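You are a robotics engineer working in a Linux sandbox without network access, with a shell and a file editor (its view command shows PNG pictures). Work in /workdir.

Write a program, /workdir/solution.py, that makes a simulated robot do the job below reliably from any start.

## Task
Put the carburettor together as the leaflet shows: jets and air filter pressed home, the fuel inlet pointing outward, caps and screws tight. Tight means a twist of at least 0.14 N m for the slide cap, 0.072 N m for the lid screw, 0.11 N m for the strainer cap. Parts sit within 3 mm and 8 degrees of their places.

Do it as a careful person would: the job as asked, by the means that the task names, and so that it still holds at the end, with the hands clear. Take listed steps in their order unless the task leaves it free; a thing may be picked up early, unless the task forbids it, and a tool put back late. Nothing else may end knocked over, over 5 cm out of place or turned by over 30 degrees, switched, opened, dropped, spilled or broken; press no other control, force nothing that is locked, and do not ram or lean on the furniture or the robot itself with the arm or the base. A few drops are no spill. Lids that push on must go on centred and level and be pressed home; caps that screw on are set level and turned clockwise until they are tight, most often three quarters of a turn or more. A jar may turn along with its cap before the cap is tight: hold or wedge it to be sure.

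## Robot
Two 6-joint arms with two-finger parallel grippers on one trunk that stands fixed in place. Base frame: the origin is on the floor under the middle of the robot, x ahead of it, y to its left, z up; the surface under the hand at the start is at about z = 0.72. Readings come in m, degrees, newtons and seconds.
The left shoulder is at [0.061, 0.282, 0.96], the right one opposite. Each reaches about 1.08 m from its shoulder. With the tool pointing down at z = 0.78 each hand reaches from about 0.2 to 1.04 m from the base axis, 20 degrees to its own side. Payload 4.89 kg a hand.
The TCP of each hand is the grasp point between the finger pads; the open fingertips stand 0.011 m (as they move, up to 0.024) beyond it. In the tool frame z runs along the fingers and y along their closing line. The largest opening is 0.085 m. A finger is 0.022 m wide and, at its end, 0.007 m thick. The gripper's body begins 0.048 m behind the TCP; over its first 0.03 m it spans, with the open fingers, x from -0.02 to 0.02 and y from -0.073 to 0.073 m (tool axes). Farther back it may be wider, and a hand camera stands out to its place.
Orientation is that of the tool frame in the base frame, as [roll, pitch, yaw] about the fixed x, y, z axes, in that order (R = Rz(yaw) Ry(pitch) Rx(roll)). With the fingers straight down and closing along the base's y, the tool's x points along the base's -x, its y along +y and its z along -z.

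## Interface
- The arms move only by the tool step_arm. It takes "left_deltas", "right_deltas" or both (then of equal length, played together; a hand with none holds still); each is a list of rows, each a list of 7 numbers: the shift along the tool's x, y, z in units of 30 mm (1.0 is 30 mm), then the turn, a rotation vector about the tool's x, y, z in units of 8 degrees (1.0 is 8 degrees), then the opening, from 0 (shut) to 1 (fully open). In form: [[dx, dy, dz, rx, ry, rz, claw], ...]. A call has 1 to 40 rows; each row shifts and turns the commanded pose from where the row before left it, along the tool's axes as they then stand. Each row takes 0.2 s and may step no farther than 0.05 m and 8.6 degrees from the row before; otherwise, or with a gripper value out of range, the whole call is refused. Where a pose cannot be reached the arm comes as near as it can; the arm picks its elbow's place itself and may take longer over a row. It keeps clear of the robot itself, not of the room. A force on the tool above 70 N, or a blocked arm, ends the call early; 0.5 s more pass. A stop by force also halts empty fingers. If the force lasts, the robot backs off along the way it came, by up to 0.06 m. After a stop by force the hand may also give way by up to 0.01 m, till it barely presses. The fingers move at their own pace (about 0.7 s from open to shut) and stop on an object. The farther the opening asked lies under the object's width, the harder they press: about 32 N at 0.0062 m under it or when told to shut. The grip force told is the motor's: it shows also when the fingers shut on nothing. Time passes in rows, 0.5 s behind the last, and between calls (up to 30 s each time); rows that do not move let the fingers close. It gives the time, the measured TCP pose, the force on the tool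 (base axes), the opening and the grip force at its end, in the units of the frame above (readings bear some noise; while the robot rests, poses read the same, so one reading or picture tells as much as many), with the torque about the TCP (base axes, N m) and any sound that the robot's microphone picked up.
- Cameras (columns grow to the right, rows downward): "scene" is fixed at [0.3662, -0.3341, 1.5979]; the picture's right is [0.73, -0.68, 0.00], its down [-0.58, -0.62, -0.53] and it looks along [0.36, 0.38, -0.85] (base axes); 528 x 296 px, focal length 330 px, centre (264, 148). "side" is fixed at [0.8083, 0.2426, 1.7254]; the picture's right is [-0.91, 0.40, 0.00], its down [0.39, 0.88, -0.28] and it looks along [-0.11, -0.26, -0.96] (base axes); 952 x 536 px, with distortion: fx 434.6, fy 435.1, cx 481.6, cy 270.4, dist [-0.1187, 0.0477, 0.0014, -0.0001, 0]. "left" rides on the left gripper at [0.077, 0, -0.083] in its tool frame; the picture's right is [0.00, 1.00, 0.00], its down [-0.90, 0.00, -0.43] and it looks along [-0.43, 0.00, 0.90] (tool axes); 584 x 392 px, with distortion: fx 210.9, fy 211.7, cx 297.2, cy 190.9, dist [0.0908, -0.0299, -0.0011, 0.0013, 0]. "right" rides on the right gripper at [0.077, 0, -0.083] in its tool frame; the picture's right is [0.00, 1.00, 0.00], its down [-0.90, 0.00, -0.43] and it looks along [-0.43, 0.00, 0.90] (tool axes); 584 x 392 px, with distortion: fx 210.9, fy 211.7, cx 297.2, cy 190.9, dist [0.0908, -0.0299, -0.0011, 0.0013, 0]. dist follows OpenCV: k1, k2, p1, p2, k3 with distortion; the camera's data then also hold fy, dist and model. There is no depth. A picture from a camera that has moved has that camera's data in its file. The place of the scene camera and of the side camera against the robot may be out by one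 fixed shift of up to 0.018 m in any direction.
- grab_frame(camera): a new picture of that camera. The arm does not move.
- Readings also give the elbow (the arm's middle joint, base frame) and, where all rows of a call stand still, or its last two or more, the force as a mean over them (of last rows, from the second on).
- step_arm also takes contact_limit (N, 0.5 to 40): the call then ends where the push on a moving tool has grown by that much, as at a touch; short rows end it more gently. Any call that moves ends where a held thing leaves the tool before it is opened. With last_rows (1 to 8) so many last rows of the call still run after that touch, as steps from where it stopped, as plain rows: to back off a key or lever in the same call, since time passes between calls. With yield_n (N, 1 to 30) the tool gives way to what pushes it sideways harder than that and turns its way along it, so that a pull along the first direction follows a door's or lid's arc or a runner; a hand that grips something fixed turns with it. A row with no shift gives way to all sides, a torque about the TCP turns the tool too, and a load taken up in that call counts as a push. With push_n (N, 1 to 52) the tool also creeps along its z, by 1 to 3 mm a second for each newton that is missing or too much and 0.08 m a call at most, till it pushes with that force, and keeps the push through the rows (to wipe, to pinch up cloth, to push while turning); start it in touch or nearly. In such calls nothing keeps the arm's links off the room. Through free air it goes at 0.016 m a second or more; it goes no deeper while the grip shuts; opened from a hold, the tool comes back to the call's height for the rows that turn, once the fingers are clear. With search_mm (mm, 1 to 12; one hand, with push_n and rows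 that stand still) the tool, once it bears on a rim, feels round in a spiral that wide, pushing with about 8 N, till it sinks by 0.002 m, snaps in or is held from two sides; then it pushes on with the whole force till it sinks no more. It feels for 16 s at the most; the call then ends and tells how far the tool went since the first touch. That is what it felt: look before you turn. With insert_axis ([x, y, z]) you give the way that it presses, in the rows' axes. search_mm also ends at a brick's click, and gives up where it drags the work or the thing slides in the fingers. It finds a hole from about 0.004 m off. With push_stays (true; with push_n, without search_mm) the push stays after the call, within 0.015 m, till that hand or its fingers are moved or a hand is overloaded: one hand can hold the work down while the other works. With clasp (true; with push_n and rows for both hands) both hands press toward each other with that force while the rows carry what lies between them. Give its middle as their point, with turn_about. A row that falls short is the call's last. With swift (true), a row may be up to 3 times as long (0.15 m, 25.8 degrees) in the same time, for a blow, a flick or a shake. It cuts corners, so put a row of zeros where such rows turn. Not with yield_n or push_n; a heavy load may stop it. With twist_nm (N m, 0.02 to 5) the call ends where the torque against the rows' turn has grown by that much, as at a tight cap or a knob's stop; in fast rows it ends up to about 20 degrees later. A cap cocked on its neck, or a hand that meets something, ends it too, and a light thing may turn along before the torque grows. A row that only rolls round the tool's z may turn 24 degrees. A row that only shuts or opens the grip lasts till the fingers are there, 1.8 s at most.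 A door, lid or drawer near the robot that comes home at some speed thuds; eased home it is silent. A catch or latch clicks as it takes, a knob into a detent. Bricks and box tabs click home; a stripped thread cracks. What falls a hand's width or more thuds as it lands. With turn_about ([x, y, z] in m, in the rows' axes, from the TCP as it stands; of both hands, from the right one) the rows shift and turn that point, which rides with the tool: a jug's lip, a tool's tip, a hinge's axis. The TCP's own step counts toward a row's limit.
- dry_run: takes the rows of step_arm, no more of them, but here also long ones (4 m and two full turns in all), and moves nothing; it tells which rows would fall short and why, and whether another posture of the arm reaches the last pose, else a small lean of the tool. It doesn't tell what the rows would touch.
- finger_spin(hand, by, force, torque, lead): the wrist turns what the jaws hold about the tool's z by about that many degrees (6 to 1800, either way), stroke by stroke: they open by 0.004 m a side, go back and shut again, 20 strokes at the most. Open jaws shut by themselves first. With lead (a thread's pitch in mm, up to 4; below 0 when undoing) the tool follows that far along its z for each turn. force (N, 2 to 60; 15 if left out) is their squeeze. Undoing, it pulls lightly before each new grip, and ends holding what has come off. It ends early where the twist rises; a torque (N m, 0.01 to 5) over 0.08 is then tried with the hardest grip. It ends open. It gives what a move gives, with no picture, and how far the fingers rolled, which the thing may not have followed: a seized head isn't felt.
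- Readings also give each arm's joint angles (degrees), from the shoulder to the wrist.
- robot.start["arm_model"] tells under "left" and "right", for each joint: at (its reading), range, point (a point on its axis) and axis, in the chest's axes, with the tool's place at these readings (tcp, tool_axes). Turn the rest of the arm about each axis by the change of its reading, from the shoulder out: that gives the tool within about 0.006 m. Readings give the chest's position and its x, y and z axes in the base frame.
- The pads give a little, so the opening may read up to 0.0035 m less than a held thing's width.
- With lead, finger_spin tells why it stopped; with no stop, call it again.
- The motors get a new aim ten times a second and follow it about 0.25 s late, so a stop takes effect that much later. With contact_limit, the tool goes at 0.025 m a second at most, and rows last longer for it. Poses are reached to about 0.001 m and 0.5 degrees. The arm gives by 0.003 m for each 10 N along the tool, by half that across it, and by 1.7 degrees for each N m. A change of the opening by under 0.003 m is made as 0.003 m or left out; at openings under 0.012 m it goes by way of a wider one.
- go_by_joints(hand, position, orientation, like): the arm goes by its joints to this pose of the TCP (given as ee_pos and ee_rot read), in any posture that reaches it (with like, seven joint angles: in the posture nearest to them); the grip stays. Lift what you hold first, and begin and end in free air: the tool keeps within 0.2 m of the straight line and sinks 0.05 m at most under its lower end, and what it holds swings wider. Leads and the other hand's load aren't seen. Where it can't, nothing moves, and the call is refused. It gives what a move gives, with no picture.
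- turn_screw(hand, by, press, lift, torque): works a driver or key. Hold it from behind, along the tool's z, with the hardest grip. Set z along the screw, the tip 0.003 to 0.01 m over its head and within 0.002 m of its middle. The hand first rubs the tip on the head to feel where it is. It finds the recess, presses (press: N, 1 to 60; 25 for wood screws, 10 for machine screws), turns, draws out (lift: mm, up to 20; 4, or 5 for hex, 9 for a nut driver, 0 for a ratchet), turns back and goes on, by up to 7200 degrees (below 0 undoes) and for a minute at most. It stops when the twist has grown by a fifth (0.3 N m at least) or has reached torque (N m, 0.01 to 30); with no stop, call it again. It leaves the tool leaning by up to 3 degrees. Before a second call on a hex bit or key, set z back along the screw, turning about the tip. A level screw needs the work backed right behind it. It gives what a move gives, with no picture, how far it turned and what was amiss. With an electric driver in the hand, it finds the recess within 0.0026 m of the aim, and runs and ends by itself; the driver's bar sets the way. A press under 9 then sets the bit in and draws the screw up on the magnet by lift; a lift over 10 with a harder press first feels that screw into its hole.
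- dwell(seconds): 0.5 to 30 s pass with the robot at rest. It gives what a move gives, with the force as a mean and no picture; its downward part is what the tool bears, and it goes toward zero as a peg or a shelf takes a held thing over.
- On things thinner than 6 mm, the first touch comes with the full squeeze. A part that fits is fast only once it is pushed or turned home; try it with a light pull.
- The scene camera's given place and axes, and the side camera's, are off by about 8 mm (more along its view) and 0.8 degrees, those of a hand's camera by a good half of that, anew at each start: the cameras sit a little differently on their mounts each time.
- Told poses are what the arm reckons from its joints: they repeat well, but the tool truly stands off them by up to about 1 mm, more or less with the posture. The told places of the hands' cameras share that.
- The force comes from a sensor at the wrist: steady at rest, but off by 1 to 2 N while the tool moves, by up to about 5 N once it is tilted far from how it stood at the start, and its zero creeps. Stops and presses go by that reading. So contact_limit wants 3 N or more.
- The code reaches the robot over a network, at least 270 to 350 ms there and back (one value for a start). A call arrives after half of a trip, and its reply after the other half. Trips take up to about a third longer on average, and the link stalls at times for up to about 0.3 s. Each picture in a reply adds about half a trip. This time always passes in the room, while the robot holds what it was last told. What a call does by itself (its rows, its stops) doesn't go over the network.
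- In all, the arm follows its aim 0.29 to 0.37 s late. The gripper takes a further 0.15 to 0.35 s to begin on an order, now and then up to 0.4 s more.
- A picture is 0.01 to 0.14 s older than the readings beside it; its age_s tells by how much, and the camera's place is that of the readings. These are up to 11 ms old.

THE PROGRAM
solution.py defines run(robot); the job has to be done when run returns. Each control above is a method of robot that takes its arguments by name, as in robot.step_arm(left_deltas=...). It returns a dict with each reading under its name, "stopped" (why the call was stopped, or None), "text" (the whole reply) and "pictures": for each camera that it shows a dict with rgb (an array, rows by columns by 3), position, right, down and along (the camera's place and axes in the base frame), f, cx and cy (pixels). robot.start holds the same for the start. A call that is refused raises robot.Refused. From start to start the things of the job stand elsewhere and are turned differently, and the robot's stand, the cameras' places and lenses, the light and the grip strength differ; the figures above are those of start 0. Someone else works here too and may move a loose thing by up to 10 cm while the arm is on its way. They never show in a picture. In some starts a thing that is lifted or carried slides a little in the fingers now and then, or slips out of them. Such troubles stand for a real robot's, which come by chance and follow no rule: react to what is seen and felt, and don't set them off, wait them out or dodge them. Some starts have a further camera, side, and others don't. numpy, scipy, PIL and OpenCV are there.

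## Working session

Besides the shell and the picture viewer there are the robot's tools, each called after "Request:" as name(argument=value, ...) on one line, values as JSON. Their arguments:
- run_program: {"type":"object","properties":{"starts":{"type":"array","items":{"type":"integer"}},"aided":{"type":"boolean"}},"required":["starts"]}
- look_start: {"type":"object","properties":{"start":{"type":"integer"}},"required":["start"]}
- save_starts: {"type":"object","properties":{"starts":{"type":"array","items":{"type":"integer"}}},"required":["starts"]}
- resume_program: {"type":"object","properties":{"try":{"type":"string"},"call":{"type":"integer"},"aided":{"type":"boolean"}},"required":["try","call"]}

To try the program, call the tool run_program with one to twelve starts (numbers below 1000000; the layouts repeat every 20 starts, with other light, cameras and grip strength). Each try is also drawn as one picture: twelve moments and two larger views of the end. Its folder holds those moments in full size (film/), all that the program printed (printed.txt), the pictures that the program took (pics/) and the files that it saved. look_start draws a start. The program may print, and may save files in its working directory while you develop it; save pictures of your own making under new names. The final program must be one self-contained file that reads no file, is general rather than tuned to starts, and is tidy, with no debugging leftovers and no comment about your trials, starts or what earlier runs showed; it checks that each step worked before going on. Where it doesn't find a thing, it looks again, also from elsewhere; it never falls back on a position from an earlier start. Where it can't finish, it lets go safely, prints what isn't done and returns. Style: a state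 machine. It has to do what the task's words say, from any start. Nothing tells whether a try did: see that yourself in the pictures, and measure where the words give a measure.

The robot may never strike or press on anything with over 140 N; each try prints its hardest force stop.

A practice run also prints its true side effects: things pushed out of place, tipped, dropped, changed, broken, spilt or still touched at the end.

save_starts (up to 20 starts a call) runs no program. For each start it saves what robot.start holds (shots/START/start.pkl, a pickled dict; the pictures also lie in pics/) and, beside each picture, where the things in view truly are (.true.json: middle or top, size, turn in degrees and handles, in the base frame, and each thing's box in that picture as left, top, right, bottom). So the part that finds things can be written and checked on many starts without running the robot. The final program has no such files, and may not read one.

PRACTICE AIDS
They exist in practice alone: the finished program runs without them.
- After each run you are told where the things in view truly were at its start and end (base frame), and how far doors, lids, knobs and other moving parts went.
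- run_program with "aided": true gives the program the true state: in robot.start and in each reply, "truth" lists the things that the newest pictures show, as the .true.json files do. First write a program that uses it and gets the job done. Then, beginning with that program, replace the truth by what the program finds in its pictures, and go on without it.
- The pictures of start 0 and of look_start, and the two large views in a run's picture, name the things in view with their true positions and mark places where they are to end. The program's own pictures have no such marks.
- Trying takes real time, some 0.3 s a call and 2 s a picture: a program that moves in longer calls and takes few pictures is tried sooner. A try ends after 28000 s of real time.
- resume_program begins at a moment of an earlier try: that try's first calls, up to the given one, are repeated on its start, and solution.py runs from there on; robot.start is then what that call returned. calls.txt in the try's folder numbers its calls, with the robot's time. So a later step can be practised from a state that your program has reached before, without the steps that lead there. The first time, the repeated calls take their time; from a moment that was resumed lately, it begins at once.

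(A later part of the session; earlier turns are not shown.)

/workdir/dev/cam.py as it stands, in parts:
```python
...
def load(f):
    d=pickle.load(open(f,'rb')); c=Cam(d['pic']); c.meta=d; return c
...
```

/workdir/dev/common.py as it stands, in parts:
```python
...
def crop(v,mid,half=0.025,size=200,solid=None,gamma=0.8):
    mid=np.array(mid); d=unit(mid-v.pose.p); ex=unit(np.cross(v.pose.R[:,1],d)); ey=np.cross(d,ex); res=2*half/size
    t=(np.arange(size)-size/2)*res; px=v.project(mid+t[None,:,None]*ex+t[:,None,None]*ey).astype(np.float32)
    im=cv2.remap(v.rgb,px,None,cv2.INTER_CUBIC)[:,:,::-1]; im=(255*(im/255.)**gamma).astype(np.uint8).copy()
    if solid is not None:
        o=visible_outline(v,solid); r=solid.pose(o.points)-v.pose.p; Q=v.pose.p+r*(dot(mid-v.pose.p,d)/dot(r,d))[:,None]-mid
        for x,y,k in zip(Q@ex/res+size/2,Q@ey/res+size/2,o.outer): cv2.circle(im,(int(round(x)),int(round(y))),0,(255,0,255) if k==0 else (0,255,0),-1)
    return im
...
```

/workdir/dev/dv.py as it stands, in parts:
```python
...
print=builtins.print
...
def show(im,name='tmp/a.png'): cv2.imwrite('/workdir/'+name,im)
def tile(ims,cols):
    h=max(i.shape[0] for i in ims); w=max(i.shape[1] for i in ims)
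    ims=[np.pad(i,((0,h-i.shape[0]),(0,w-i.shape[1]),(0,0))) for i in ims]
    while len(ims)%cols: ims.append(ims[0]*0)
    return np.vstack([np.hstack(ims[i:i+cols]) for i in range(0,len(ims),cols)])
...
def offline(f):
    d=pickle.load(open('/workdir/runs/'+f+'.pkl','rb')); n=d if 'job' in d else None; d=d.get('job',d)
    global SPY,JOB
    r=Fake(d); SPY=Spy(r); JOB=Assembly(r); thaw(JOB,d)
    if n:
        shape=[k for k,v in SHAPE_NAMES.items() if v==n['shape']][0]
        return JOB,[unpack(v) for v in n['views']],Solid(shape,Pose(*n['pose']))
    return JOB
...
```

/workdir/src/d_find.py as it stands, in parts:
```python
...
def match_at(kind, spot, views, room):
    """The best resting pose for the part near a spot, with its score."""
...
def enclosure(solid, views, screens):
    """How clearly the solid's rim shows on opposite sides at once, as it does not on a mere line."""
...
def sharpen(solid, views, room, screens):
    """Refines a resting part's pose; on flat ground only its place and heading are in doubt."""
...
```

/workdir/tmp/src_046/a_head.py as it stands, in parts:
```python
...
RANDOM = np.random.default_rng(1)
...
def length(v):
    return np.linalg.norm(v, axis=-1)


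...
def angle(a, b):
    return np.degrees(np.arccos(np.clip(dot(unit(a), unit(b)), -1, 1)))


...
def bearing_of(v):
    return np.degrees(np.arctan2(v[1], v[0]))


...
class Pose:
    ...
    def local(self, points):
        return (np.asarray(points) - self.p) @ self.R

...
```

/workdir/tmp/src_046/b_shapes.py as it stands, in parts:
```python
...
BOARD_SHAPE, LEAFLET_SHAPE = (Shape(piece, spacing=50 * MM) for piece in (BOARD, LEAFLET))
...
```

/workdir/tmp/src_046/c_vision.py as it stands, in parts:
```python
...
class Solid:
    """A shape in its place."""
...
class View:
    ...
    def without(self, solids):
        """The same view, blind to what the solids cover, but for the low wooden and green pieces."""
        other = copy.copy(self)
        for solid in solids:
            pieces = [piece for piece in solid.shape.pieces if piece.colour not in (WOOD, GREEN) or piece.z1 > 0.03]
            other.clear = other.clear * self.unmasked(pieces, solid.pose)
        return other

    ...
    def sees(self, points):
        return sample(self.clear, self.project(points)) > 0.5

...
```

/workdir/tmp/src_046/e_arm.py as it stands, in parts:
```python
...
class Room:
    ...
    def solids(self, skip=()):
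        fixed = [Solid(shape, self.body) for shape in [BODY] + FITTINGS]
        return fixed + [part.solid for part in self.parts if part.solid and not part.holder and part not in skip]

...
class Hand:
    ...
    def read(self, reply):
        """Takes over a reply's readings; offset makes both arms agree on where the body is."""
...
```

Request:
run_program(starts=[110,111,112,113,114,115,116,117,118,119], aided=true)

```text
start 110: the program ran to its end; ended at 363 s after 118 calls; force stops 0; side effects: none; picture: runs/046_start110/film.png
truly, at the start (base frame, m): throttle slide middle [0.759, 0.177, 0.75], turned 84.0 degrees; slide spring middle [0.776, 0.125, 0.735], turned 87.0 degrees; float middle [0.633, 0.284, 0.749], turned -115.0 degrees; lid gasket middle [0.69, 0.375, 0.745], turned -90.0 degrees; chamber lid middle [0.693, 0.52, 0.748], turned 26.0 degrees; fuel strainer middle [0.616, 0.564, 0.726], turned 176.0 degrees; slide cap middle [0.674, -0.125, 0.743], turned -117.0 degrees; main jet middle [0.672, -0.042, 0.737], turned -157.0 degrees; idle jet middle [0.744, 0.072, 0.736], turned 13.0 degrees; air filter middle [0.645, -0.199, 0.753], turned 77.0 degrees; lid screw middle [0.566, 0.352, 0.735], turned 74.0 degrees; lid screw middle [0.603, 0.491, 0.735], turned 73.0 degrees; strainer cap middle [0.571, 0.39, 0.741], turned 2.0 degrees; cross screwdriver middle [0.53, -0.085, 0.747], turned -90.0 degrees; carburettor body middle [0.64, 0.15, 0.775], turned -90.0 degrees; carburettor board middle [0.625, 0.15, 0.739], turned -90.0 degrees
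truly, at the end (base frame, m): throttle slide middle [0.759, 0.177, 0.75], turned 84.0 degrees; slide spring middle [0.776, 0.125, 0.735], turned 87.0 degrees; float middle [0.633, 0.284, 0.749], turned -115.0 degrees; lid gasket middle [0.69, 0.375, 0.745], turned -90.0 degrees; chamber lid middle [0.64, 0.208, 0.822], turned -90.0 degrees; fuel strainer middle [0.616, 0.564, 0.726], turned 176.0 degrees; slide cap middle [0.674, -0.125, 0.743], turned -117.0 degrees; main jet middle [0.672, -0.042, 0.737], turned -157.0 degrees; idle jet middle [0.744, 0.072, 0.736], turned 13.0 degrees; air filter middle [0.645, -0.199, 0.753], turned 77.0 degrees; lid screw middle [0.566, 0.352, 0.735], turned 74.0 degrees; lid screw middle [0.603, 0.491, 0.735], turned 73.0 degrees; strainer cap middle [0.571, 0.39, 0.741], turned 2.0 degrees; old engine middle [0.635, -0.606, 0.852], turned -90.0 degrees; cross screwdriver middle [0.53, -0.085, 0.747], turned -90.0 degrees; carburettor body middle [0.64, 0.15, 0.775], turned -90.0 degrees

start 111: the program ran to its end; ended at 382 s after 122 calls; force stops 0; side effects: none; picture: runs/046_start111/film.png
truly, at the start (base frame, m): throttle slide middle [0.662, -0.106, 0.75], turned -2.0 degrees; slide spring middle [0.772, -0.069, 0.748], turned 168.0 degrees; float middle [0.719, 0.211, 0.749], turned -95.0 degrees; lid gasket middle [0.74, 0.275, 0.745], turned -90.0 degrees; chamber lid middle [0.728, 0.395, 0.748], turned -178.0 degrees; fuel strainer middle [0.581, 0.166, 0.742], turned -69.0 degrees; slide cap middle [0.787, -0.233, 0.743], turned -32.0 degrees; main jet middle [0.82, 0.155, 0.725], turned 23.0 degrees; idle jet middle [0.802, -0.141, 0.736], turned -2.0 degrees; air filter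 middle [0.68, -0.267, 0.753], turned -132.0 degrees; lid screw middle [0.619, -0.117, 0.735], turned -157.0 degrees; lid screw middle [0.677, 0.337, 0.735], turned -113.0 degrees; strainer cap middle [0.791, 0.345, 0.741], turned -34.0 degrees; cross screwdriver middle [0.58, -0.185, 0.747], turned -90.0 degrees; carburettor body middle [0.69, 0.05, 0.775], turned -90.0 degrees; leaflet middle [0.933, 0.104, 0.853], turned -89.0 degrees
truly, at the end (base frame, m): throttle slide middle [0.662, -0.106, 0.75], turned -2.0 degrees; slide spring middle [0.772, -0.069, 0.748], turned 168.0 degrees; float middle [0.719, 0.211, 0.749], turned -95.0 degrees; lid gasket middle [0.74, 0.275, 0.745], turned -90.0 degrees; chamber lid middle [0.69, 0.108, 0.822], turned -90.0 degrees; fuel strainer middle [0.581, 0.166, 0.742], turned -69.0 degrees; slide cap middle [0.787, -0.233, 0.743], turned -32.0 degrees; main jet middle [0.82, 0.155, 0.725], turned 23.0 degrees; idle jet middle [0.802, -0.141, 0.736], turned -2.0 degrees; air filter middle [0.68, -0.267, 0.753], turned -132.0 degrees; lid screw middle [0.619, -0.117, 0.735], turned -157.0 degrees; lid screw middle [0.677, 0.337, 0.735], turned -113.0 degrees; strainer cap middle [0.791, 0.345, 0.741], turned -34.0 degrees; cross screwdriver middle [0.58, -0.185, 0.747], turned -90.0 degrees

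start 112: the program ran to its end; ended at 594 s after 184 calls; force stops 0; side effects: none; picture: runs/046_start112/film.png
truly, at the start (base frame, m): throttle slide middle [0.851, -0.115, 0.75], turned -144.0 degrees; slide spring middle [0.761, -0.117, 0.748], turned 70.0 degrees; float middle [0.742, 0.205, 0.749], turned -143.0 degrees; lid gasket middle [0.79, 0.275, 0.745], turned -90.0 degrees; chamber lid middle [0.77, 0.368, 0.748], turned 144.0 degrees; fuel strainer middle [0.646, 0.043, 0.742], turned 126.0 degrees; slide cap middle [0.685, -0.161, 0.743], turned -94.0 degrees; main jet middle [0.761, -0.166, 0.737], turned -51.0 degrees; idle jet middle [0.845, -0.063, 0.736], turned -79.0 degrees; air filter middle [0.727, -0.253, 0.753], turned 14.0 degrees; lid screw middle [0.873, 0.334, 0.723], turned -9.0 degrees; lid screw middle [0.686, 0.359, 0.735], turned 76.0 degrees; strainer cap middle [0.695, 0.42, 0.741], turned -128.0 degrees; cross screwdriver middle [0.63, -0.185, 0.747], turned -90.0 degrees; carburettor body middle [0.74, 0.05, 0.775], turned -90.0 degrees; carburettor board middle [0.725, 0.05, 0.739], turned -90.0 degrees
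truly, at the end (base frame, m): throttle slide middle [0.851, -0.115, 0.75], turned -144.0 degrees; slide spring middle [0.761, -0.117, 0.748], turned 70.0 degrees; float middle [0.742, 0.205, 0.749], turned -143.0 degrees; lid gasket middle [0.79, 0.275, 0.745], turned -90.0 degrees; chamber lid middle [0.74, 0.108, 0.822], turned -90.0 degrees; fuel strainer middle [0.646, 0.043, 0.742], turned 126.0 degrees; slide cap middle [0.685, -0.161, 0.743], turned -94.0 degrees; main jet middle [0.761, -0.166, 0.737], turned -51.0 degrees; idle jet middle [0.845, -0.063, 0.736], turned -79.0 degrees; air filter middle [0.727, -0.253, 0.753], turned 14.0 degrees; lid screw middle [0.873, 0.334, 0.723], turned -9.0 degrees; lid screw middle [0.686, 0.359, 0.735], turned 76.0 degrees; strainer cap middle [0.695, 0.42, 0.741], turned -128.0 degrees; cross screwdriver middle [0.63, -0.185, 0.747], turned -90.0 degrees

start 113: the program ran to its end; ended at 312 s after 106 calls; force stops 0; side effects: none; picture: runs/046_start113/film.png
truly, at the start (base frame, m): throttle slide middle [0.797, -0.052, 0.75], turned 176.0 degrees; slide spring middle [0.664, -0.079, 0.748], turned 95.0 degrees; float middle [0.72, 0.219, 0.749], turned 17.0 degrees; lid gasket middle [0.74, 0.275, 0.745], turned -90.0 degrees; chamber lid middle [0.676, 0.43, 0.748], turned -140.0 degrees; fuel strainer middle [0.606, 0.159, 0.742], turned -81.0 degrees; slide cap middle [0.795, -0.24, 0.743], turned -90.0 degrees; main jet middle [0.805, -0.102, 0.737], turned -142.0 degrees; idle jet middle [0.783, -0.15, 0.736], turned 23.0 degrees; air filter middle [0.681, -0.295, 0.753], turned 71.0 degrees; lid screw middle [0.708, 0.345, 0.736], turned 100.0 degrees; lid screw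 middle [0.835, 0.349, 0.723], turned 48.0 degrees; strainer cap middle [0.779, 0.386, 0.741], turned -16.0 degrees; cross screwdriver middle [0.58, -0.185, 0.747], turned -90.0 degrees; carburettor body middle [0.69, 0.05, 0.775], turned -90.0 degrees; carburettor board middle [0.675, 0.05, 0.739], turned -90.0 degrees
truly, at the end (base frame, m): throttle slide middle [0.797, -0.052, 0.75], turned 176.0 degrees; slide spring middle [0.664, -0.079, 0.748], turned 95.0 degrees; float middle [0.72, 0.219, 0.749], turned 17.0 degrees; lid gasket middle [0.74, 0.275, 0.745], turned -90.0 degrees; chamber lid middle [0.676, 0.43, 0.748], turned -140.0 degrees; fuel strainer middle [0.606, 0.159, 0.742], turned -81.0 degrees; slide cap middle [0.795, -0.24, 0.743], turned -90.0 degrees; main jet middle [0.846, -0.15, 0.725], turned 111.0 degrees; idle jet middle [0.783, -0.152, 0.736], turned -61.0 degrees; air filter middle [0.638, 0.05, 0.815], turned 100.0 degrees; lid screw middle [0.707, 0.345, 0.735], turned 153.0 degrees; lid screw middle [0.835, 0.349, 0.723], turned 48.0 degrees; strainer cap middle [0.779, 0.386, 0.741], turned -16.0 degrees; cross screwdriver middle [0.58, -0.185, 0.747], turned -90.0 degrees

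start 114: the program ran to its end; ended at 320 s after 108 calls; force stops 0; side effects: none; picture: runs/046_start114/film.png
truly, at the start (base frame, m): throttle slide middle [0.84, -0.007, 0.75], turned -163.0 degrees; slide spring middle [0.766, -0.091, 0.748], turned 20.0 degrees; float middle [0.842, 0.25, 0.749], turned -114.0 degrees; lid gasket middle [0.79, 0.325, 0.745], turned -90.0 degrees; chamber lid middle [0.812, 0.463, 0.748], turned 9.0 degrees; fuel strainer middle [0.755, 0.405, 0.742], turned 134.0 degrees; slide cap middle [0.873, -0.161, 0.737], turned 102.0 degrees; main jet middle [0.779, -0.048, 0.737], turned 68.0 degrees; idle jet middle [0.725, -0.057, 0.736], turned 9.0 degrees; air filter middle [0.712, -0.248, 0.753], turned -138.0 degrees; lid screw middle [0.795, 0.403, 0.735], turned 38.0 degrees; lid screw middle [0.82, 0.378, 0.735], turned -88.0 degrees; strainer cap middle [0.669, 0.281, 0.741], turned 14.0 degrees; cross screwdriver middle [0.63, -0.135, 0.747], turned -90.0 degrees; carburettor body middle [0.74, 0.1, 0.775], turned -90.0 degrees; carburettor board middle [0.725, 0.1, 0.739], turned -90.0 degrees
truly, at the end (base frame, m): throttle slide middle [0.84, -0.007, 0.75], turned -163.0 degrees; slide spring middle [0.766, -0.091, 0.748], turned 20.0 degrees; float middle [0.842, 0.25, 0.749], turned -114.0 degrees; lid gasket middle [0.79, 0.325, 0.745], turned -90.0 degrees; chamber lid middle [0.812, 0.463, 0.748], turned 9.0 degrees; fuel strainer middle [0.755, 0.405, 0.742], turned 134.0 degrees; slide cap middle [0.873, -0.161, 0.737], turned 102.0 degrees; main jet middle [0.779, -0.048, 0.737], turned 68.0 degrees; air filter middle [0.688, 0.1, 0.815], turned 158.0 degrees; lid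 screw middle [0.795, 0.403, 0.735], turned 38.0 degrees; lid screw middle [0.82, 0.378, 0.735], turned -88.0 degrees; strainer cap middle [0.669, 0.281, 0.741], turned 14.0 degrees; cross screwdriver middle [0.63, -0.135, 0.747], turned -90.0 degrees

start 115: the program ran to its end; ended at 266 s after 95 calls; force stops 0; side effects: none; picture: runs/046_start115/film.png
truly, at the start (base frame, m): throttle slide middle [0.677, -0.089, 0.75], turned -69.0 degrees; slide spring middle [0.615, -0.063, 0.748], turned 50.0 degrees; float middle [0.689, 0.174, 0.749], turned 101.0 degrees; lid gasket middle [0.69, 0.275, 0.745], turned -90.0 degrees; chamber lid middle [0.7, 0.421, 0.748], turned -12.0 degrees; fuel strainer middle [0.573, 0.187, 0.742], turned -47.0 degrees; slide cap middle [0.758, -0.208, 0.743], turned -124.0 degrees; main jet middle [0.646, -0.128, 0.737], turned -100.0 degrees; idle jet middle [0.752, -0.138, 0.736], turned -29.0 degrees; air filter middle [0.65, -0.3, 0.753], turned 124.0 degrees; lid screw middle [0.53, 0.157, 0.736], turned 147.0 degrees; lid screw middle [0.773, 0.387, 0.723], turned 0.0 degrees; strainer cap middle [0.7, 0.335, 0.741], turned 82.0 degrees; carburettor body middle [0.64, 0.05, 0.775], turned -90.0 degrees; cross screwdriver middle [0.53, -0.185, 0.747], turned -90.0 degrees; carburettor board middle [0.625, 0.05, 0.739], turned -90.0 degrees
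truly, at the end (base frame, m): throttle slide middle [0.677, -0.089, 0.75], turned -69.0 degrees; slide spring middle [0.615, -0.063, 0.748], turned 50.0 degrees; float middle [0.64, 0.104, 0.789], turned -131.0 degrees; lid gasket middle [0.69, 0.275, 0.745], turned -90.0 degrees; chamber lid middle [0.7, 0.421, 0.748], turned -12.0 degrees; fuel strainer middle [0.573, 0.187, 0.742], turned -47.0 degrees; slide cap middle [0.758, -0.208, 0.743], turned -124.0 degrees; main jet middle [0.647, -0.128, 0.737], turned -27.0 degrees; idle jet middle [0.753, -0.136, 0.736], turned 50.0 degrees; air filter middle [0.65, -0.3, 0.753], turned 124.0 degrees; lid screw middle [0.529, 0.156, 0.735], turned -160.0 degrees; lid screw middle [0.773, 0.387, 0.723], turned 0.0 degrees; strainer cap middle [0.7, 0.335, 0.741], turned 82.0 degrees; cross screwdriver middle [0.53, -0.185, 0.747], turned -90.0 degrees; old engine middle [0.635, -0.706, 0.852], turned -90.0 degrees

start 116: the program ran to its end; ended at 338 s after 114 calls; force stops 0; side effects: none; picture: runs/046_start116/film.png
truly, at the start (base frame, m): throttle slide middle [0.764, -0.07, 0.75], turned -17.0 degrees; slide spring middle [0.858, -0.016, 0.748], turned -3.0 degrees; float middle [0.749, 0.178, 0.749], turned 44.0 degrees; lid gasket middle [0.79, 0.275, 0.745], turned -90.0 degrees; chamber lid middle [0.817, 0.395, 0.748], turned -166.0 degrees; fuel strainer middle [0.737, 0.432, 0.742], turned 131.0 degrees; slide cap middle [0.793, -0.317, 0.743], turned -149.0 degrees; main jet middle [0.838, 0.126, 0.737], turned -20.0 degrees; idle jet middle [0.765, -0.156, 0.736], turned -62.0 degrees; air filter middle [0.699, -0.314, 0.753], turned 165.0 degrees; lid screw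 middle [0.656, 0.166, 0.735], turned 117.0 degrees; lid screw middle [0.671, 0.311, 0.735], turned 65.0 degrees; strainer cap middle [0.684, 0.371, 0.741], turned 137.0 degrees; carburettor body middle [0.74, 0.05, 0.775], turned -90.0 degrees; carburettor board middle [0.725, 0.05, 0.739], turned -90.0 degrees; cross screwdriver middle [0.63, -0.185, 0.747], turned -90.0 degrees
truly, at the end (base frame, m): throttle slide middle [0.764, -0.07, 0.75], turned -17.0 degrees; slide spring middle [0.858, -0.016, 0.748], turned -3.0 degrees; float middle [0.749, 0.178, 0.749], turned 44.0 degrees; lid gasket middle [0.79, 0.275, 0.745], turned -90.0 degrees; chamber lid middle [0.817, 0.395, 0.748], turned -166.0 degrees; fuel strainer middle [0.737, 0.432, 0.742], turned 131.0 degrees; slide cap middle [0.74, 0.05, 0.821], turned 180.0 degrees; main jet middle [0.838, 0.126, 0.737], turned -20.0 degrees; idle jet middle [0.765, -0.156, 0.736], turned -62.0 degrees; air filter middle [0.699, -0.314, 0.753], turned 165.0 degrees; lid screw middle [0.656, 0.166, 0.735], turned 117.0 degrees; lid screw middle [0.671, 0.311, 0.735], turned 65.0 degrees; strainer cap middle [0.684, 0.371, 0.741], turned 137.0 degrees; cross screwdriver middle [0.63, -0.185, 0.747], turned -90.0 degrees

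start 117: the program ran to its end; ended at 282 s after 98 calls; force stops 0; side effects: none; picture: runs/046_start117/film.png
truly, at the start (base frame, m): throttle slide middle [0.843, -0.142, 0.75], turned 123.0 degrees; slide spring middle [0.849, -0.081, 0.748], turned -68.0 degrees; float middle [0.772, 0.19, 0.749], turned 124.0 degrees; lid gasket middle [0.79, 0.275, 0.745], turned -90.0 degrees; chamber lid middle [0.828, 0.352, 0.748], turned 87.0 degrees; fuel strainer middle [0.784, 0.455, 0.726], turned 0.0 degrees; slide cap middle [0.788, -0.278, 0.743], turned -154.0 degrees; main jet middle [0.721, -0.065, 0.737], turned -43.0 degrees; idle jet middle [0.718, 0.167, 0.736], turned -73.0 degrees; air filter middle [0.693, -0.252, 0.753], turned -179.0 degrees; lid screw middle [0.646, 0.247, 0.735], turned 53.0 degrees; lid screw middle [0.817, 0.417, 0.735], turned 164.0 degrees; strainer cap middle [0.711, 0.482, 0.73], turned -165.0 degrees; cross screwdriver middle [0.63, -0.185, 0.747], turned -90.0 degrees; carburettor body middle [0.74, 0.05, 0.775], turned -90.0 degrees; carburettor board middle [0.725, 0.05, 0.739], turned -90.0 degrees
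truly, at the end (base frame, m): throttle slide middle [0.74, 0.05, 0.792], turned 27.0 degrees; slide spring middle [0.849, -0.081, 0.748], turned -68.0 degrees; float middle [0.772, 0.19, 0.749], turned 124.0 degrees; lid gasket middle [0.79, 0.275, 0.745], turned -90.0 degrees; chamber lid middle [0.828, 0.352, 0.748], turned 87.0 degrees; fuel strainer middle [0.784, 0.455, 0.726], turned 0.0 degrees; slide cap middle [0.788, -0.278, 0.743], turned -154.0 degrees; main jet middle [0.721, -0.065, 0.737], turned -43.0 degrees; idle jet middle [0.718, 0.167, 0.736], turned -73.0 degrees; air filter middle [0.693, -0.252, 0.753], turned -179.0 degrees; lid screw middle [0.646, 0.247, 0.735], turned 53.0 degrees; lid screw middle [0.817, 0.417, 0.735], turned 164.0 degrees; strainer cap middle [0.711, 0.482, 0.73], turned -165.0 degrees; cross screwdriver middle [0.63, -0.185, 0.747], turned -90.0 degrees

start 118: the program ran to its end; ended at 294 s after 103 calls; force stops 0; side effects: none; picture: runs/046_start118/film.png
truly, at the start (base frame, m): throttle slide middle [0.793, 0.184, 0.75], turned 162.0 degrees; slide spring middle [0.777, -0.109, 0.748], turned -177.0 degrees; float middle [0.677, 0.264, 0.749], turned -60.0 degrees; lid gasket middle [0.74, 0.325, 0.745], turned -90.0 degrees; chamber lid middle [0.725, 0.422, 0.748], turned -56.0 degrees; fuel strainer middle [0.633, 0.397, 0.742], turned -128.0 degrees; slide cap middle [0.828, -0.216, 0.731], turned -28.0 degrees; main jet middle [0.664, -0.064, 0.737], turned 62.0 degrees; idle jet middle [0.797, -0.005, 0.736], turned 75.0 degrees; air filter middle [0.721, -0.262, 0.753], turned 166.0 degrees; lid screw middle [0.765, 0.487, 0.734], turned -25.0 degrees; lid screw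 middle [0.644, 0.462, 0.735], turned -167.0 degrees; strainer cap middle [0.582, 0.21, 0.741], turned -9.0 degrees; cross screwdriver middle [0.58, -0.135, 0.747], turned -90.0 degrees; carburettor body middle [0.69, 0.1, 0.775], turned -90.0 degrees; carburettor board middle [0.675, 0.1, 0.739], turned -90.0 degrees
truly, at the end (base frame, m): throttle slide middle [0.793, 0.184, 0.75], turned 162.0 degrees; slide spring middle [0.777, -0.109, 0.748], turned -177.0 degrees; float middle [0.69, 0.154, 0.789], turned 56.0 degrees; lid gasket middle [0.74, 0.325, 0.745], turned -90.0 degrees; chamber lid middle [0.725, 0.422, 0.748], turned -56.0 degrees; fuel strainer middle [0.633, 0.397, 0.742], turned -128.0 degrees; slide cap middle [0.828, -0.216, 0.731], turned -28.0 degrees; main jet middle [0.664, -0.064, 0.737], turned 62.0 degrees; idle jet middle [0.797, -0.005, 0.736], turned 75.0 degrees; air filter middle [0.721, -0.262, 0.753], turned 166.0 degrees; lid screw middle [0.644, 0.462, 0.735], turned -167.0 degrees; strainer cap middle [0.582, 0.21, 0.741], turned -9.0 degrees; cross screwdriver middle [0.58, -0.135, 0.747], turned -90.0 degrees; old engine middle [0.685, -0.656, 0.852], turned -90.0 degrees

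start 119: the program ran to its end; ended at 1028 s after 314 calls; force stops 0; side effects: none; picture: runs/046_start119/film.png
truly, at the start (base frame, m): throttle slide middle [0.817, -0.091, 0.75], turned -123.0 degrees; slide spring middle [0.876, -0.156, 0.725], turned -85.0 degrees; float middle [0.853, -0.014, 0.749], turned 174.0 degrees; lid gasket middle [0.79, 0.275, 0.745], turned -90.0 degrees; chamber lid middle [0.88, 0.363, 0.744], turned 52.0 degrees; fuel strainer middle [0.645, -0.013, 0.742], turned -89.0 degrees; slide cap middle [0.84, -0.244, 0.743], turned 173.0 degrees; main jet middle [0.778, -0.082, 0.737], turned 21.0 degrees; idle jet middle [0.712, -0.102, 0.736], turned -6.0 degrees; air filter middle [0.731, -0.195, 0.753], turned 28.0 degrees; lid screw middle [0.635, 0.229, 0.735], turned 50.0 degrees; lid screw middle [0.635, 0.154, 0.735], turned -165.0 degrees; strainer cap middle [0.685, 0.374, 0.741], turned 88.0 degrees; cross screwdriver middle [0.63, -0.185, 0.747], turned -90.0 degrees; carburettor body middle [0.74, 0.05, 0.775], turned -90.0 degrees; carburettor board middle [0.725, 0.05, 0.739], turned -90.0 degrees
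truly, at the end (base frame, m): throttle slide middle [0.817, -0.091, 0.75], turned -123.0 degrees; slide spring middle [0.876, -0.156, 0.725], turned -85.0 degrees; float middle [0.853, -0.014, 0.749], turned 174.0 degrees; lid gasket middle [0.79, 0.275, 0.745], turned -90.0 degrees; chamber lid middle [0.639, -0.014, 0.751], turned 10.0 degrees; fuel strainer middle [0.515, 0.025, 0.726], turned 5.0 degrees; slide cap middle [0.84, -0.244, 0.743], turned 173.0 degrees; main jet middle [0.778, -0.082, 0.737], turned 20.0 degrees; idle jet middle [0.712, -0.102, 0.736], turned -6.0 degrees; air filter middle [0.731, -0.195, 0.753], turned 28.0 degrees; lid screw middle [0.635, 0.229, 0.735], turned 50.0 degrees; lid screw middle [0.635, 0.154, 0.735], turned -165.0 degrees; strainer cap middle [0.685, 0.374, 0.741], turned 88.0 degrees; leaflet middle [0.996, 0.068, 0.853], turned -90.0 degrees; cross screwdriver middle [0.63, -0.185, 0.747], turned -90.0 degrees; carburettor body middle [0.741, 0.051, 0.775], turned -90.0 degrees
```

```bash
cd /workdir; for s in 110 111 112 119; do echo == $s; awk '/TRUE/{f=1} f' runs/046_start$s/log.txt | cut -c1-150 | grep -v "recover\|carry\|choose" | head -$([ $s = 119 ] && echo 70 || ([ $s = 112 ] && echo 32 || echo 14)); done
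```

```text
== 110
   TRUE chamber lid [ -37.3 -260.8   15.9] 120.0 180 [ 0. 32.]
39 locate lid  t=119 real=81
   46: locate 3 1.14 0.75  | err [-1.4  0.2 -0.5] tilt 180/180
46 pick lid  t=140 real=98
   46: grip right passing 60.00 0.00 59.88 False 
   50: pre-grasp 0.90 0.57  | err [-1.5  0.6 -0.1] tilt 179/180
   51: approach False 0.08 
54 hand_over lid  t=166 real=108
   61: passing 2 0.72 [-0.5  0.4  1.1]mm [-1.7 -0.4  0.2]deg  | err [-0.8  1.3  0.5] tilt 62/61
   67: taker False [-0.5   0.46 -1.11] 
72 align lid  t=219 real=149
   79: held 2 0.58 [ 0.4 -0.6 -0.1]mm [ 0.1 -0.3 -0.1]deg  | err [-1.   0.4 -0.2] tilt 0/0
80 insert lid  t=260 real=182
   85: lowered False [ 0.11 54.   74.28] [-0.1 -0.5  0.8] 
== 111
   TRUE chamber lid [ -51.2 -250.6   19.9] 37.0 120 [-27.  65.]
45 locate lid  t=134 real=91
   52: locate 3 0.86 2.76  | err [-0.3 -0.3 -2. ] tilt 121/120
52 pick lid  t=158 real=107
   52: grip right passing 60.00 0.00 18.49 False 
   55: pre-grasp 0.87 0.17  | err [-0.4 -0.4 -1.9] tilt 120/120
   56: approach False 0.55 
59 hand_over lid  t=184 real=115
   65: passing 2 0.75 [-1.1  0.4 -0.3]mm [ 0.4  0.5 -0.3]deg  | err [-1.6  1.4 -0.4] tilt 60/60
   71: taker False [-0.39  0.51  0.41] 
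76 align lid  t=234 real=150
   85: held 2 0.69 [-0. -1. -1.]mm [ 0.2  0.4 -0.1]deg  | err [-0.7 -0.1 -0.1] tilt 0/1
86 insert lid  t=277 real=188
   88: lowered False [ 0.1  53.69 74.58] [-0.6 -0.4  3.2] 
== 112
   TRUE chamber lid [-90.5 170.6  15. ] -27.0 130 [-30.  61.]
50 locate lid  t=164 real=107
   59: locate failed 0.32  | err [-120.2   -3.4   -8.5] tilt 117/130
locate: the lid is not to be seen
61 survey lid  t=205 real=133
   99: survey lid 0.59 [-83.88 166.78  17.96]  | err [ 6.4 -4.   2.9] tilt 130/130
99 locate lid  t=289 real=204
   106: locate 3 0.57 8.09  | err [-0.3 -0.9 -0.4] tilt 129/130
   112: locate 3 0.73 0.49  | err [-0.2 -0.8 -0.9] tilt 130/130
112 pick lid  t=366 real=244
   112: grip left passing 60.00 0.00 11.32 False 
   116: pre-grasp 0.88 0.52  | err [-0.4 -0.6 -0.5] tilt 130/130
   117: approach False -0.07 
120 hand_over lid  t=392 real=253
   126: passing 2 0.78 [-0.3 -0.8 -0.6]mm [-0.1  0.1 -0.2]deg  | err [-1.9 -2.2  0.1] tilt 60/60
   132: taker False [-0.2  -0.78  0.31] 
137 align lid  t=440 real=278
   148: held 3 0.53 [-1.4 -2.1 -2.5]mm [ 0.6 -0.4 -1. ]deg  | err [-1.1 -0.7  0.1] tilt 1/0
150 insert lid  t=498 real=315
   155: lowered False [-0.4  53.53 74.65] [-1.4  0.7  3.1] 
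      [156 step_arm] the right tool went since the first touch: [-0.0009, -0.0011, 0.0003] | stopped in row 6 (right hand): it sank and bears again, o
   156: searched [-0.81 52.86 74.4 ] [-0.3  1.4  1.5] 
156 release lid  t=511 real=323
158 press_home lid  t=515 real=324
   161: touch -1.30 -1.30 [-1.3  0.8  1.8] 
   TRUE chamber lid [ 0.5 58.6 90. ] -89.0 0 [ 74. 106.]
163 inspect lid  t=524 real=328
   169: squeezed 48.00 [-1.   3.   3.8] 
   174: squeezed 48.00 [-2.1  0.4  3.3] 
   183: seated 3 0.64  | err [-0.8 -0.8 -0.2] tilt 0/0
   183: off [-0.1 -0.3 -1. ]mm [-0.1 -0.   0.6]deg 
183 finish   t=582 real=352
== 119
   TRUE chamber lid [-119.8  -60.7   18.9] 119.0 118 [-21.  59.]
41 locate lid  t=126 real=83
   48: locate 3 1.08 2.84  | err [ 1.4 -0.3 -0.8] tilt 119/118
48 pick lid  t=144 real=101
   49: grip right rough 61.99 3.12 12.00 True 
   54: pre-grasp 0.72 0.43  | err [ 1.6  0.  -0.7] tilt 119/118
   55: approach False -1.59 
58 set_aside lid  t=195 real=146
63 locate lid  t=206 real=152
   71: locate 3 1.17 11.12  | err [ 0.8 -0.8  0.4] tilt 121/120
71 pick lid  t=228 real=165
   72: grip right rough 57.95 0.76 12.00 True 
   76: pre-grasp 0.66 0.75  | err [ 0.5 -1.5  0.5] tilt 121/120
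   77: approach True 4.26 
pick: the fingers met something over the lid
80 locate lid  t=260 real=177
   87: locate 3 1.11 1.02  | err [ 1.1 -0.3 -0.5] tilt 120/120
87 pick lid  t=284 real=195
   88: grip right rough 66.11 2.10 12.00 True 
   94: pre-grasp 0.71 0.76  | err [ 0.8 -0.9  0. ] tilt 120/120
   95: approach False -1.92 
98 set_aside lid  t=326 real=213
103 locate lid  t=340 real=220
   111: locate 3 1.14 16.75  | err [ 0.6 -0.2 -0.9] tilt 144/143
111 pick lid  t=366 real=238
   112: grip right rough 71.62 0.75 0.00 False 
   116: pre-grasp 0.89 1.19  | err [ 1.  -0.1  0.2] tilt 145/143
   117: approach False -1.45 
120 set_aside lid  t=408 real=253
125 locate lid  t=423 real=261
   132: locate 3 0.98 9.53  | err [ 0.6  0.8 -0.7] tilt 120/120
132 pick lid  t=443 real=277
   133: grip right rough 52.24 1.16 12.00 True 
   139: pre-grasp 0.65 0.21  | err [ 0.5  0.9 -0.9] tilt 120/120
   140: approach True -1.64 
144 set_aside lid  t=485 real=292
151 locate lid  t=501 real=300
   159: locate failed 0.46  | err [ 1.   0.6 -0.7] tilt 129/129
locate: the lid is not to be seen
161 survey lid  t=536 real=322
   198: survey lid 0.51 [135.68 136.48   9.01]  | err [237.1 200.5  -9.9] tilt 113/129
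198 locate lid  t=617 real=377
   205: locate 3 0.53 22.74  | err [242.  222.6 -12.3] tilt 119/129
   211: locate 3 0.54 12.63  | err [242.3 235.1 -10.9] tilt 117/129
   217: locate failed 0.41  | err [247.1 110.6  -8.8] tilt 115/129
locate: the lid is not to be seen
219 survey lid  t=727 real=440
   252: survey lid 1.18 [-101.34  -62.71   18.47]  | err [ 0.6  0.7 -0.4] tilt 131/129
252 locate lid  t=801 real=484
   258: locate failed 0.42  | err [-69.7 -87.5 -12.4] tilt 126/129
locate: the lid is not to be seen
260 survey lid  t=845 real=507
   298: survey lid 0.49 [135.46 123.56   8.85]  | err [236.9 187.6 -10.1] tilt 113/129
298 locate lid  t=929 real=575
   308: locate 3 0.52 185.18  | err [377.5 308.1 -11.1] tilt 116/129
   312: locate 2 0.51 76.55  | err [438.1 261.5 -14.7] tilt 136/129
   314: locate failed 0.00 
locate: the lid is not to be seen
```

```bash
cd /workdir && cat > tmp/t18.py <<'EOF'
exec(open('/workdir/dev/dv.py').read())
ims=[]
for f in ('046_start112/n0059_locate failed','046_start112/n0106_locate','046_start112/n0112_locate','046_start119/n0159_locate failed','046_start119/n0258_locate failed','046_start119/n0111_locate'):
    job,views,solid=offline(f); room=job.room; part=job.part
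    T=pickle.load(open('/workdir/runs/'+f+'.pkl','rb'))['truth']['chamber lid'][0]; c=np.array(T['centre'])
    screens=[*room.solids([part]),Solid(BOARD_SHAPE,room.body)]
    vs=[v.without(room.solids([part])) for v in views]
    out=[]
    for k in range(3):
        t=time.time(); s,m=match_at(part,room.body.local(c)+RANDOM.normal(size=3)*[.004,.004,0],vs,room); t=time.time()-t
        s2,share=sharpen(m,vs,room,screens); d=s2.pose.R.T@Z
        out.append(f'{s:.2f}+{share/2:.2f}+{enclosure(s2,vs,screens):.2f} tilt {angle(s2.pose.axis,Z):.0f} spin {np.degrees(np.arctan2(d[0],d[1])):.0f} yaw {bearing_of(s2.pose.axis):.0f} off {length(s2.middle-c)*1e3:.1f}')
    print(f[4:20],T['tilt'],f'{t:.1f}s',' | '.join(out))
    ims+=[crop(v,c,0.05,200,s2) for v in views]
show(tile(ims,6))
EOF
python3 tmp/t18.py
```

```text
start112/n0059_l 130 0.8s 0.04+0.36+0.11 tilt 130 spin 130 yaw -88 off 1.1 | 0.04+0.35+0.11 tilt 130 spin 130 yaw -88 off 1.1 | 0.04+0.35+0.11 tilt 130 spin 130 yaw -88 off 1.1
start112/n0106_l 130 0.5s 0.10+0.29+0.11 tilt 129 spin -49 yaw -88 off 8.1 | 0.14+0.30+0.14 tilt 129 spin 131 yaw -88 off 1.0 | 0.14+0.30+0.14 tilt 129 spin 131 yaw -88 off 1.0
start112/n0112_l 130 0.5s 0.15+0.35+0.23 tilt 130 spin 130 yaw -89 off 1.2 | 0.15+0.35+0.23 tilt 130 spin 130 yaw -89 off 1.2 | 0.15+0.36+0.23 tilt 130 spin 130 yaw -89 off 1.2Traceback (most recent call last):
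  File "/workdir/tmp/t18.py", line 11, in <module>
    s2,share=sharpen(m,vs,room,screens); d=s2.pose.R.T@Z
             ~~~~~~~^^^^^^^^^^^^^^^^^^^
  File "/workdir/src/d_find.py", line 300, in sharpen
    levels = GROUND.under(room.body.local(solid.skin))
                                          ^^^^^^^^^^
AttributeError: 'NoneType' object has no attribute 'skin'
```

View /workdir/tmp/a.png

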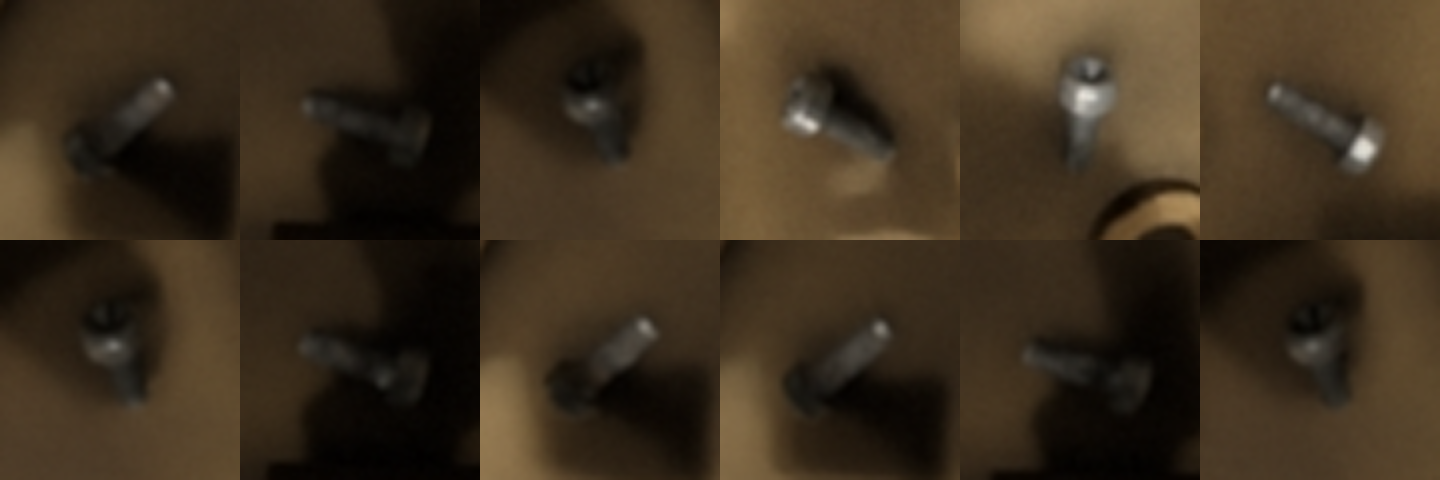

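```bash
cd /workdir && python3 - <<'EOF'
s=open('tmp/t18.py').read()
s=s.replace("        s2,share=","        if m is None: s2=None; out.append(str([v.sees(c[None]) for v in vs])+str([v.sees(c[None]) for v in views])); break\n        s2,share=")
open('tmp/t18.py','w').write(s)
EOF
python3 tmp/t18.py | tail -3
```

```text
start119/n0159_l 129 0.0s 0.41+0.36+0.51 tilt 130 spin -50 yaw 128 off 1.6 | 0.46+0.36+0.51 tilt 130 spin -50 yaw 128 off 1.6 | [array([False]), array([False]), array([False])][array([ True]), array([ True]), array([ True])]
start119/n0258_l 129 1.0s 0.36+0.38+0.39 tilt 131 spin -50 yaw 128 off 1.6 | 0.38+0.38+0.39 tilt 131 spin -50 yaw 128 off 1.6 | 0.35+0.38+0.39 tilt 131 spin -50 yaw 128 off 1.6
start119/n0111_l 143 0.9s 0.30+0.39+0.44 tilt 144 spin -14 yaw -174 off 1.2 | 0.15+0.25+0.07 tilt 134 spin -26 yaw -173 off 4.2 | 0.38+0.38+0.44 tilt 144 spin -14 yaw -174 off 1.2
```

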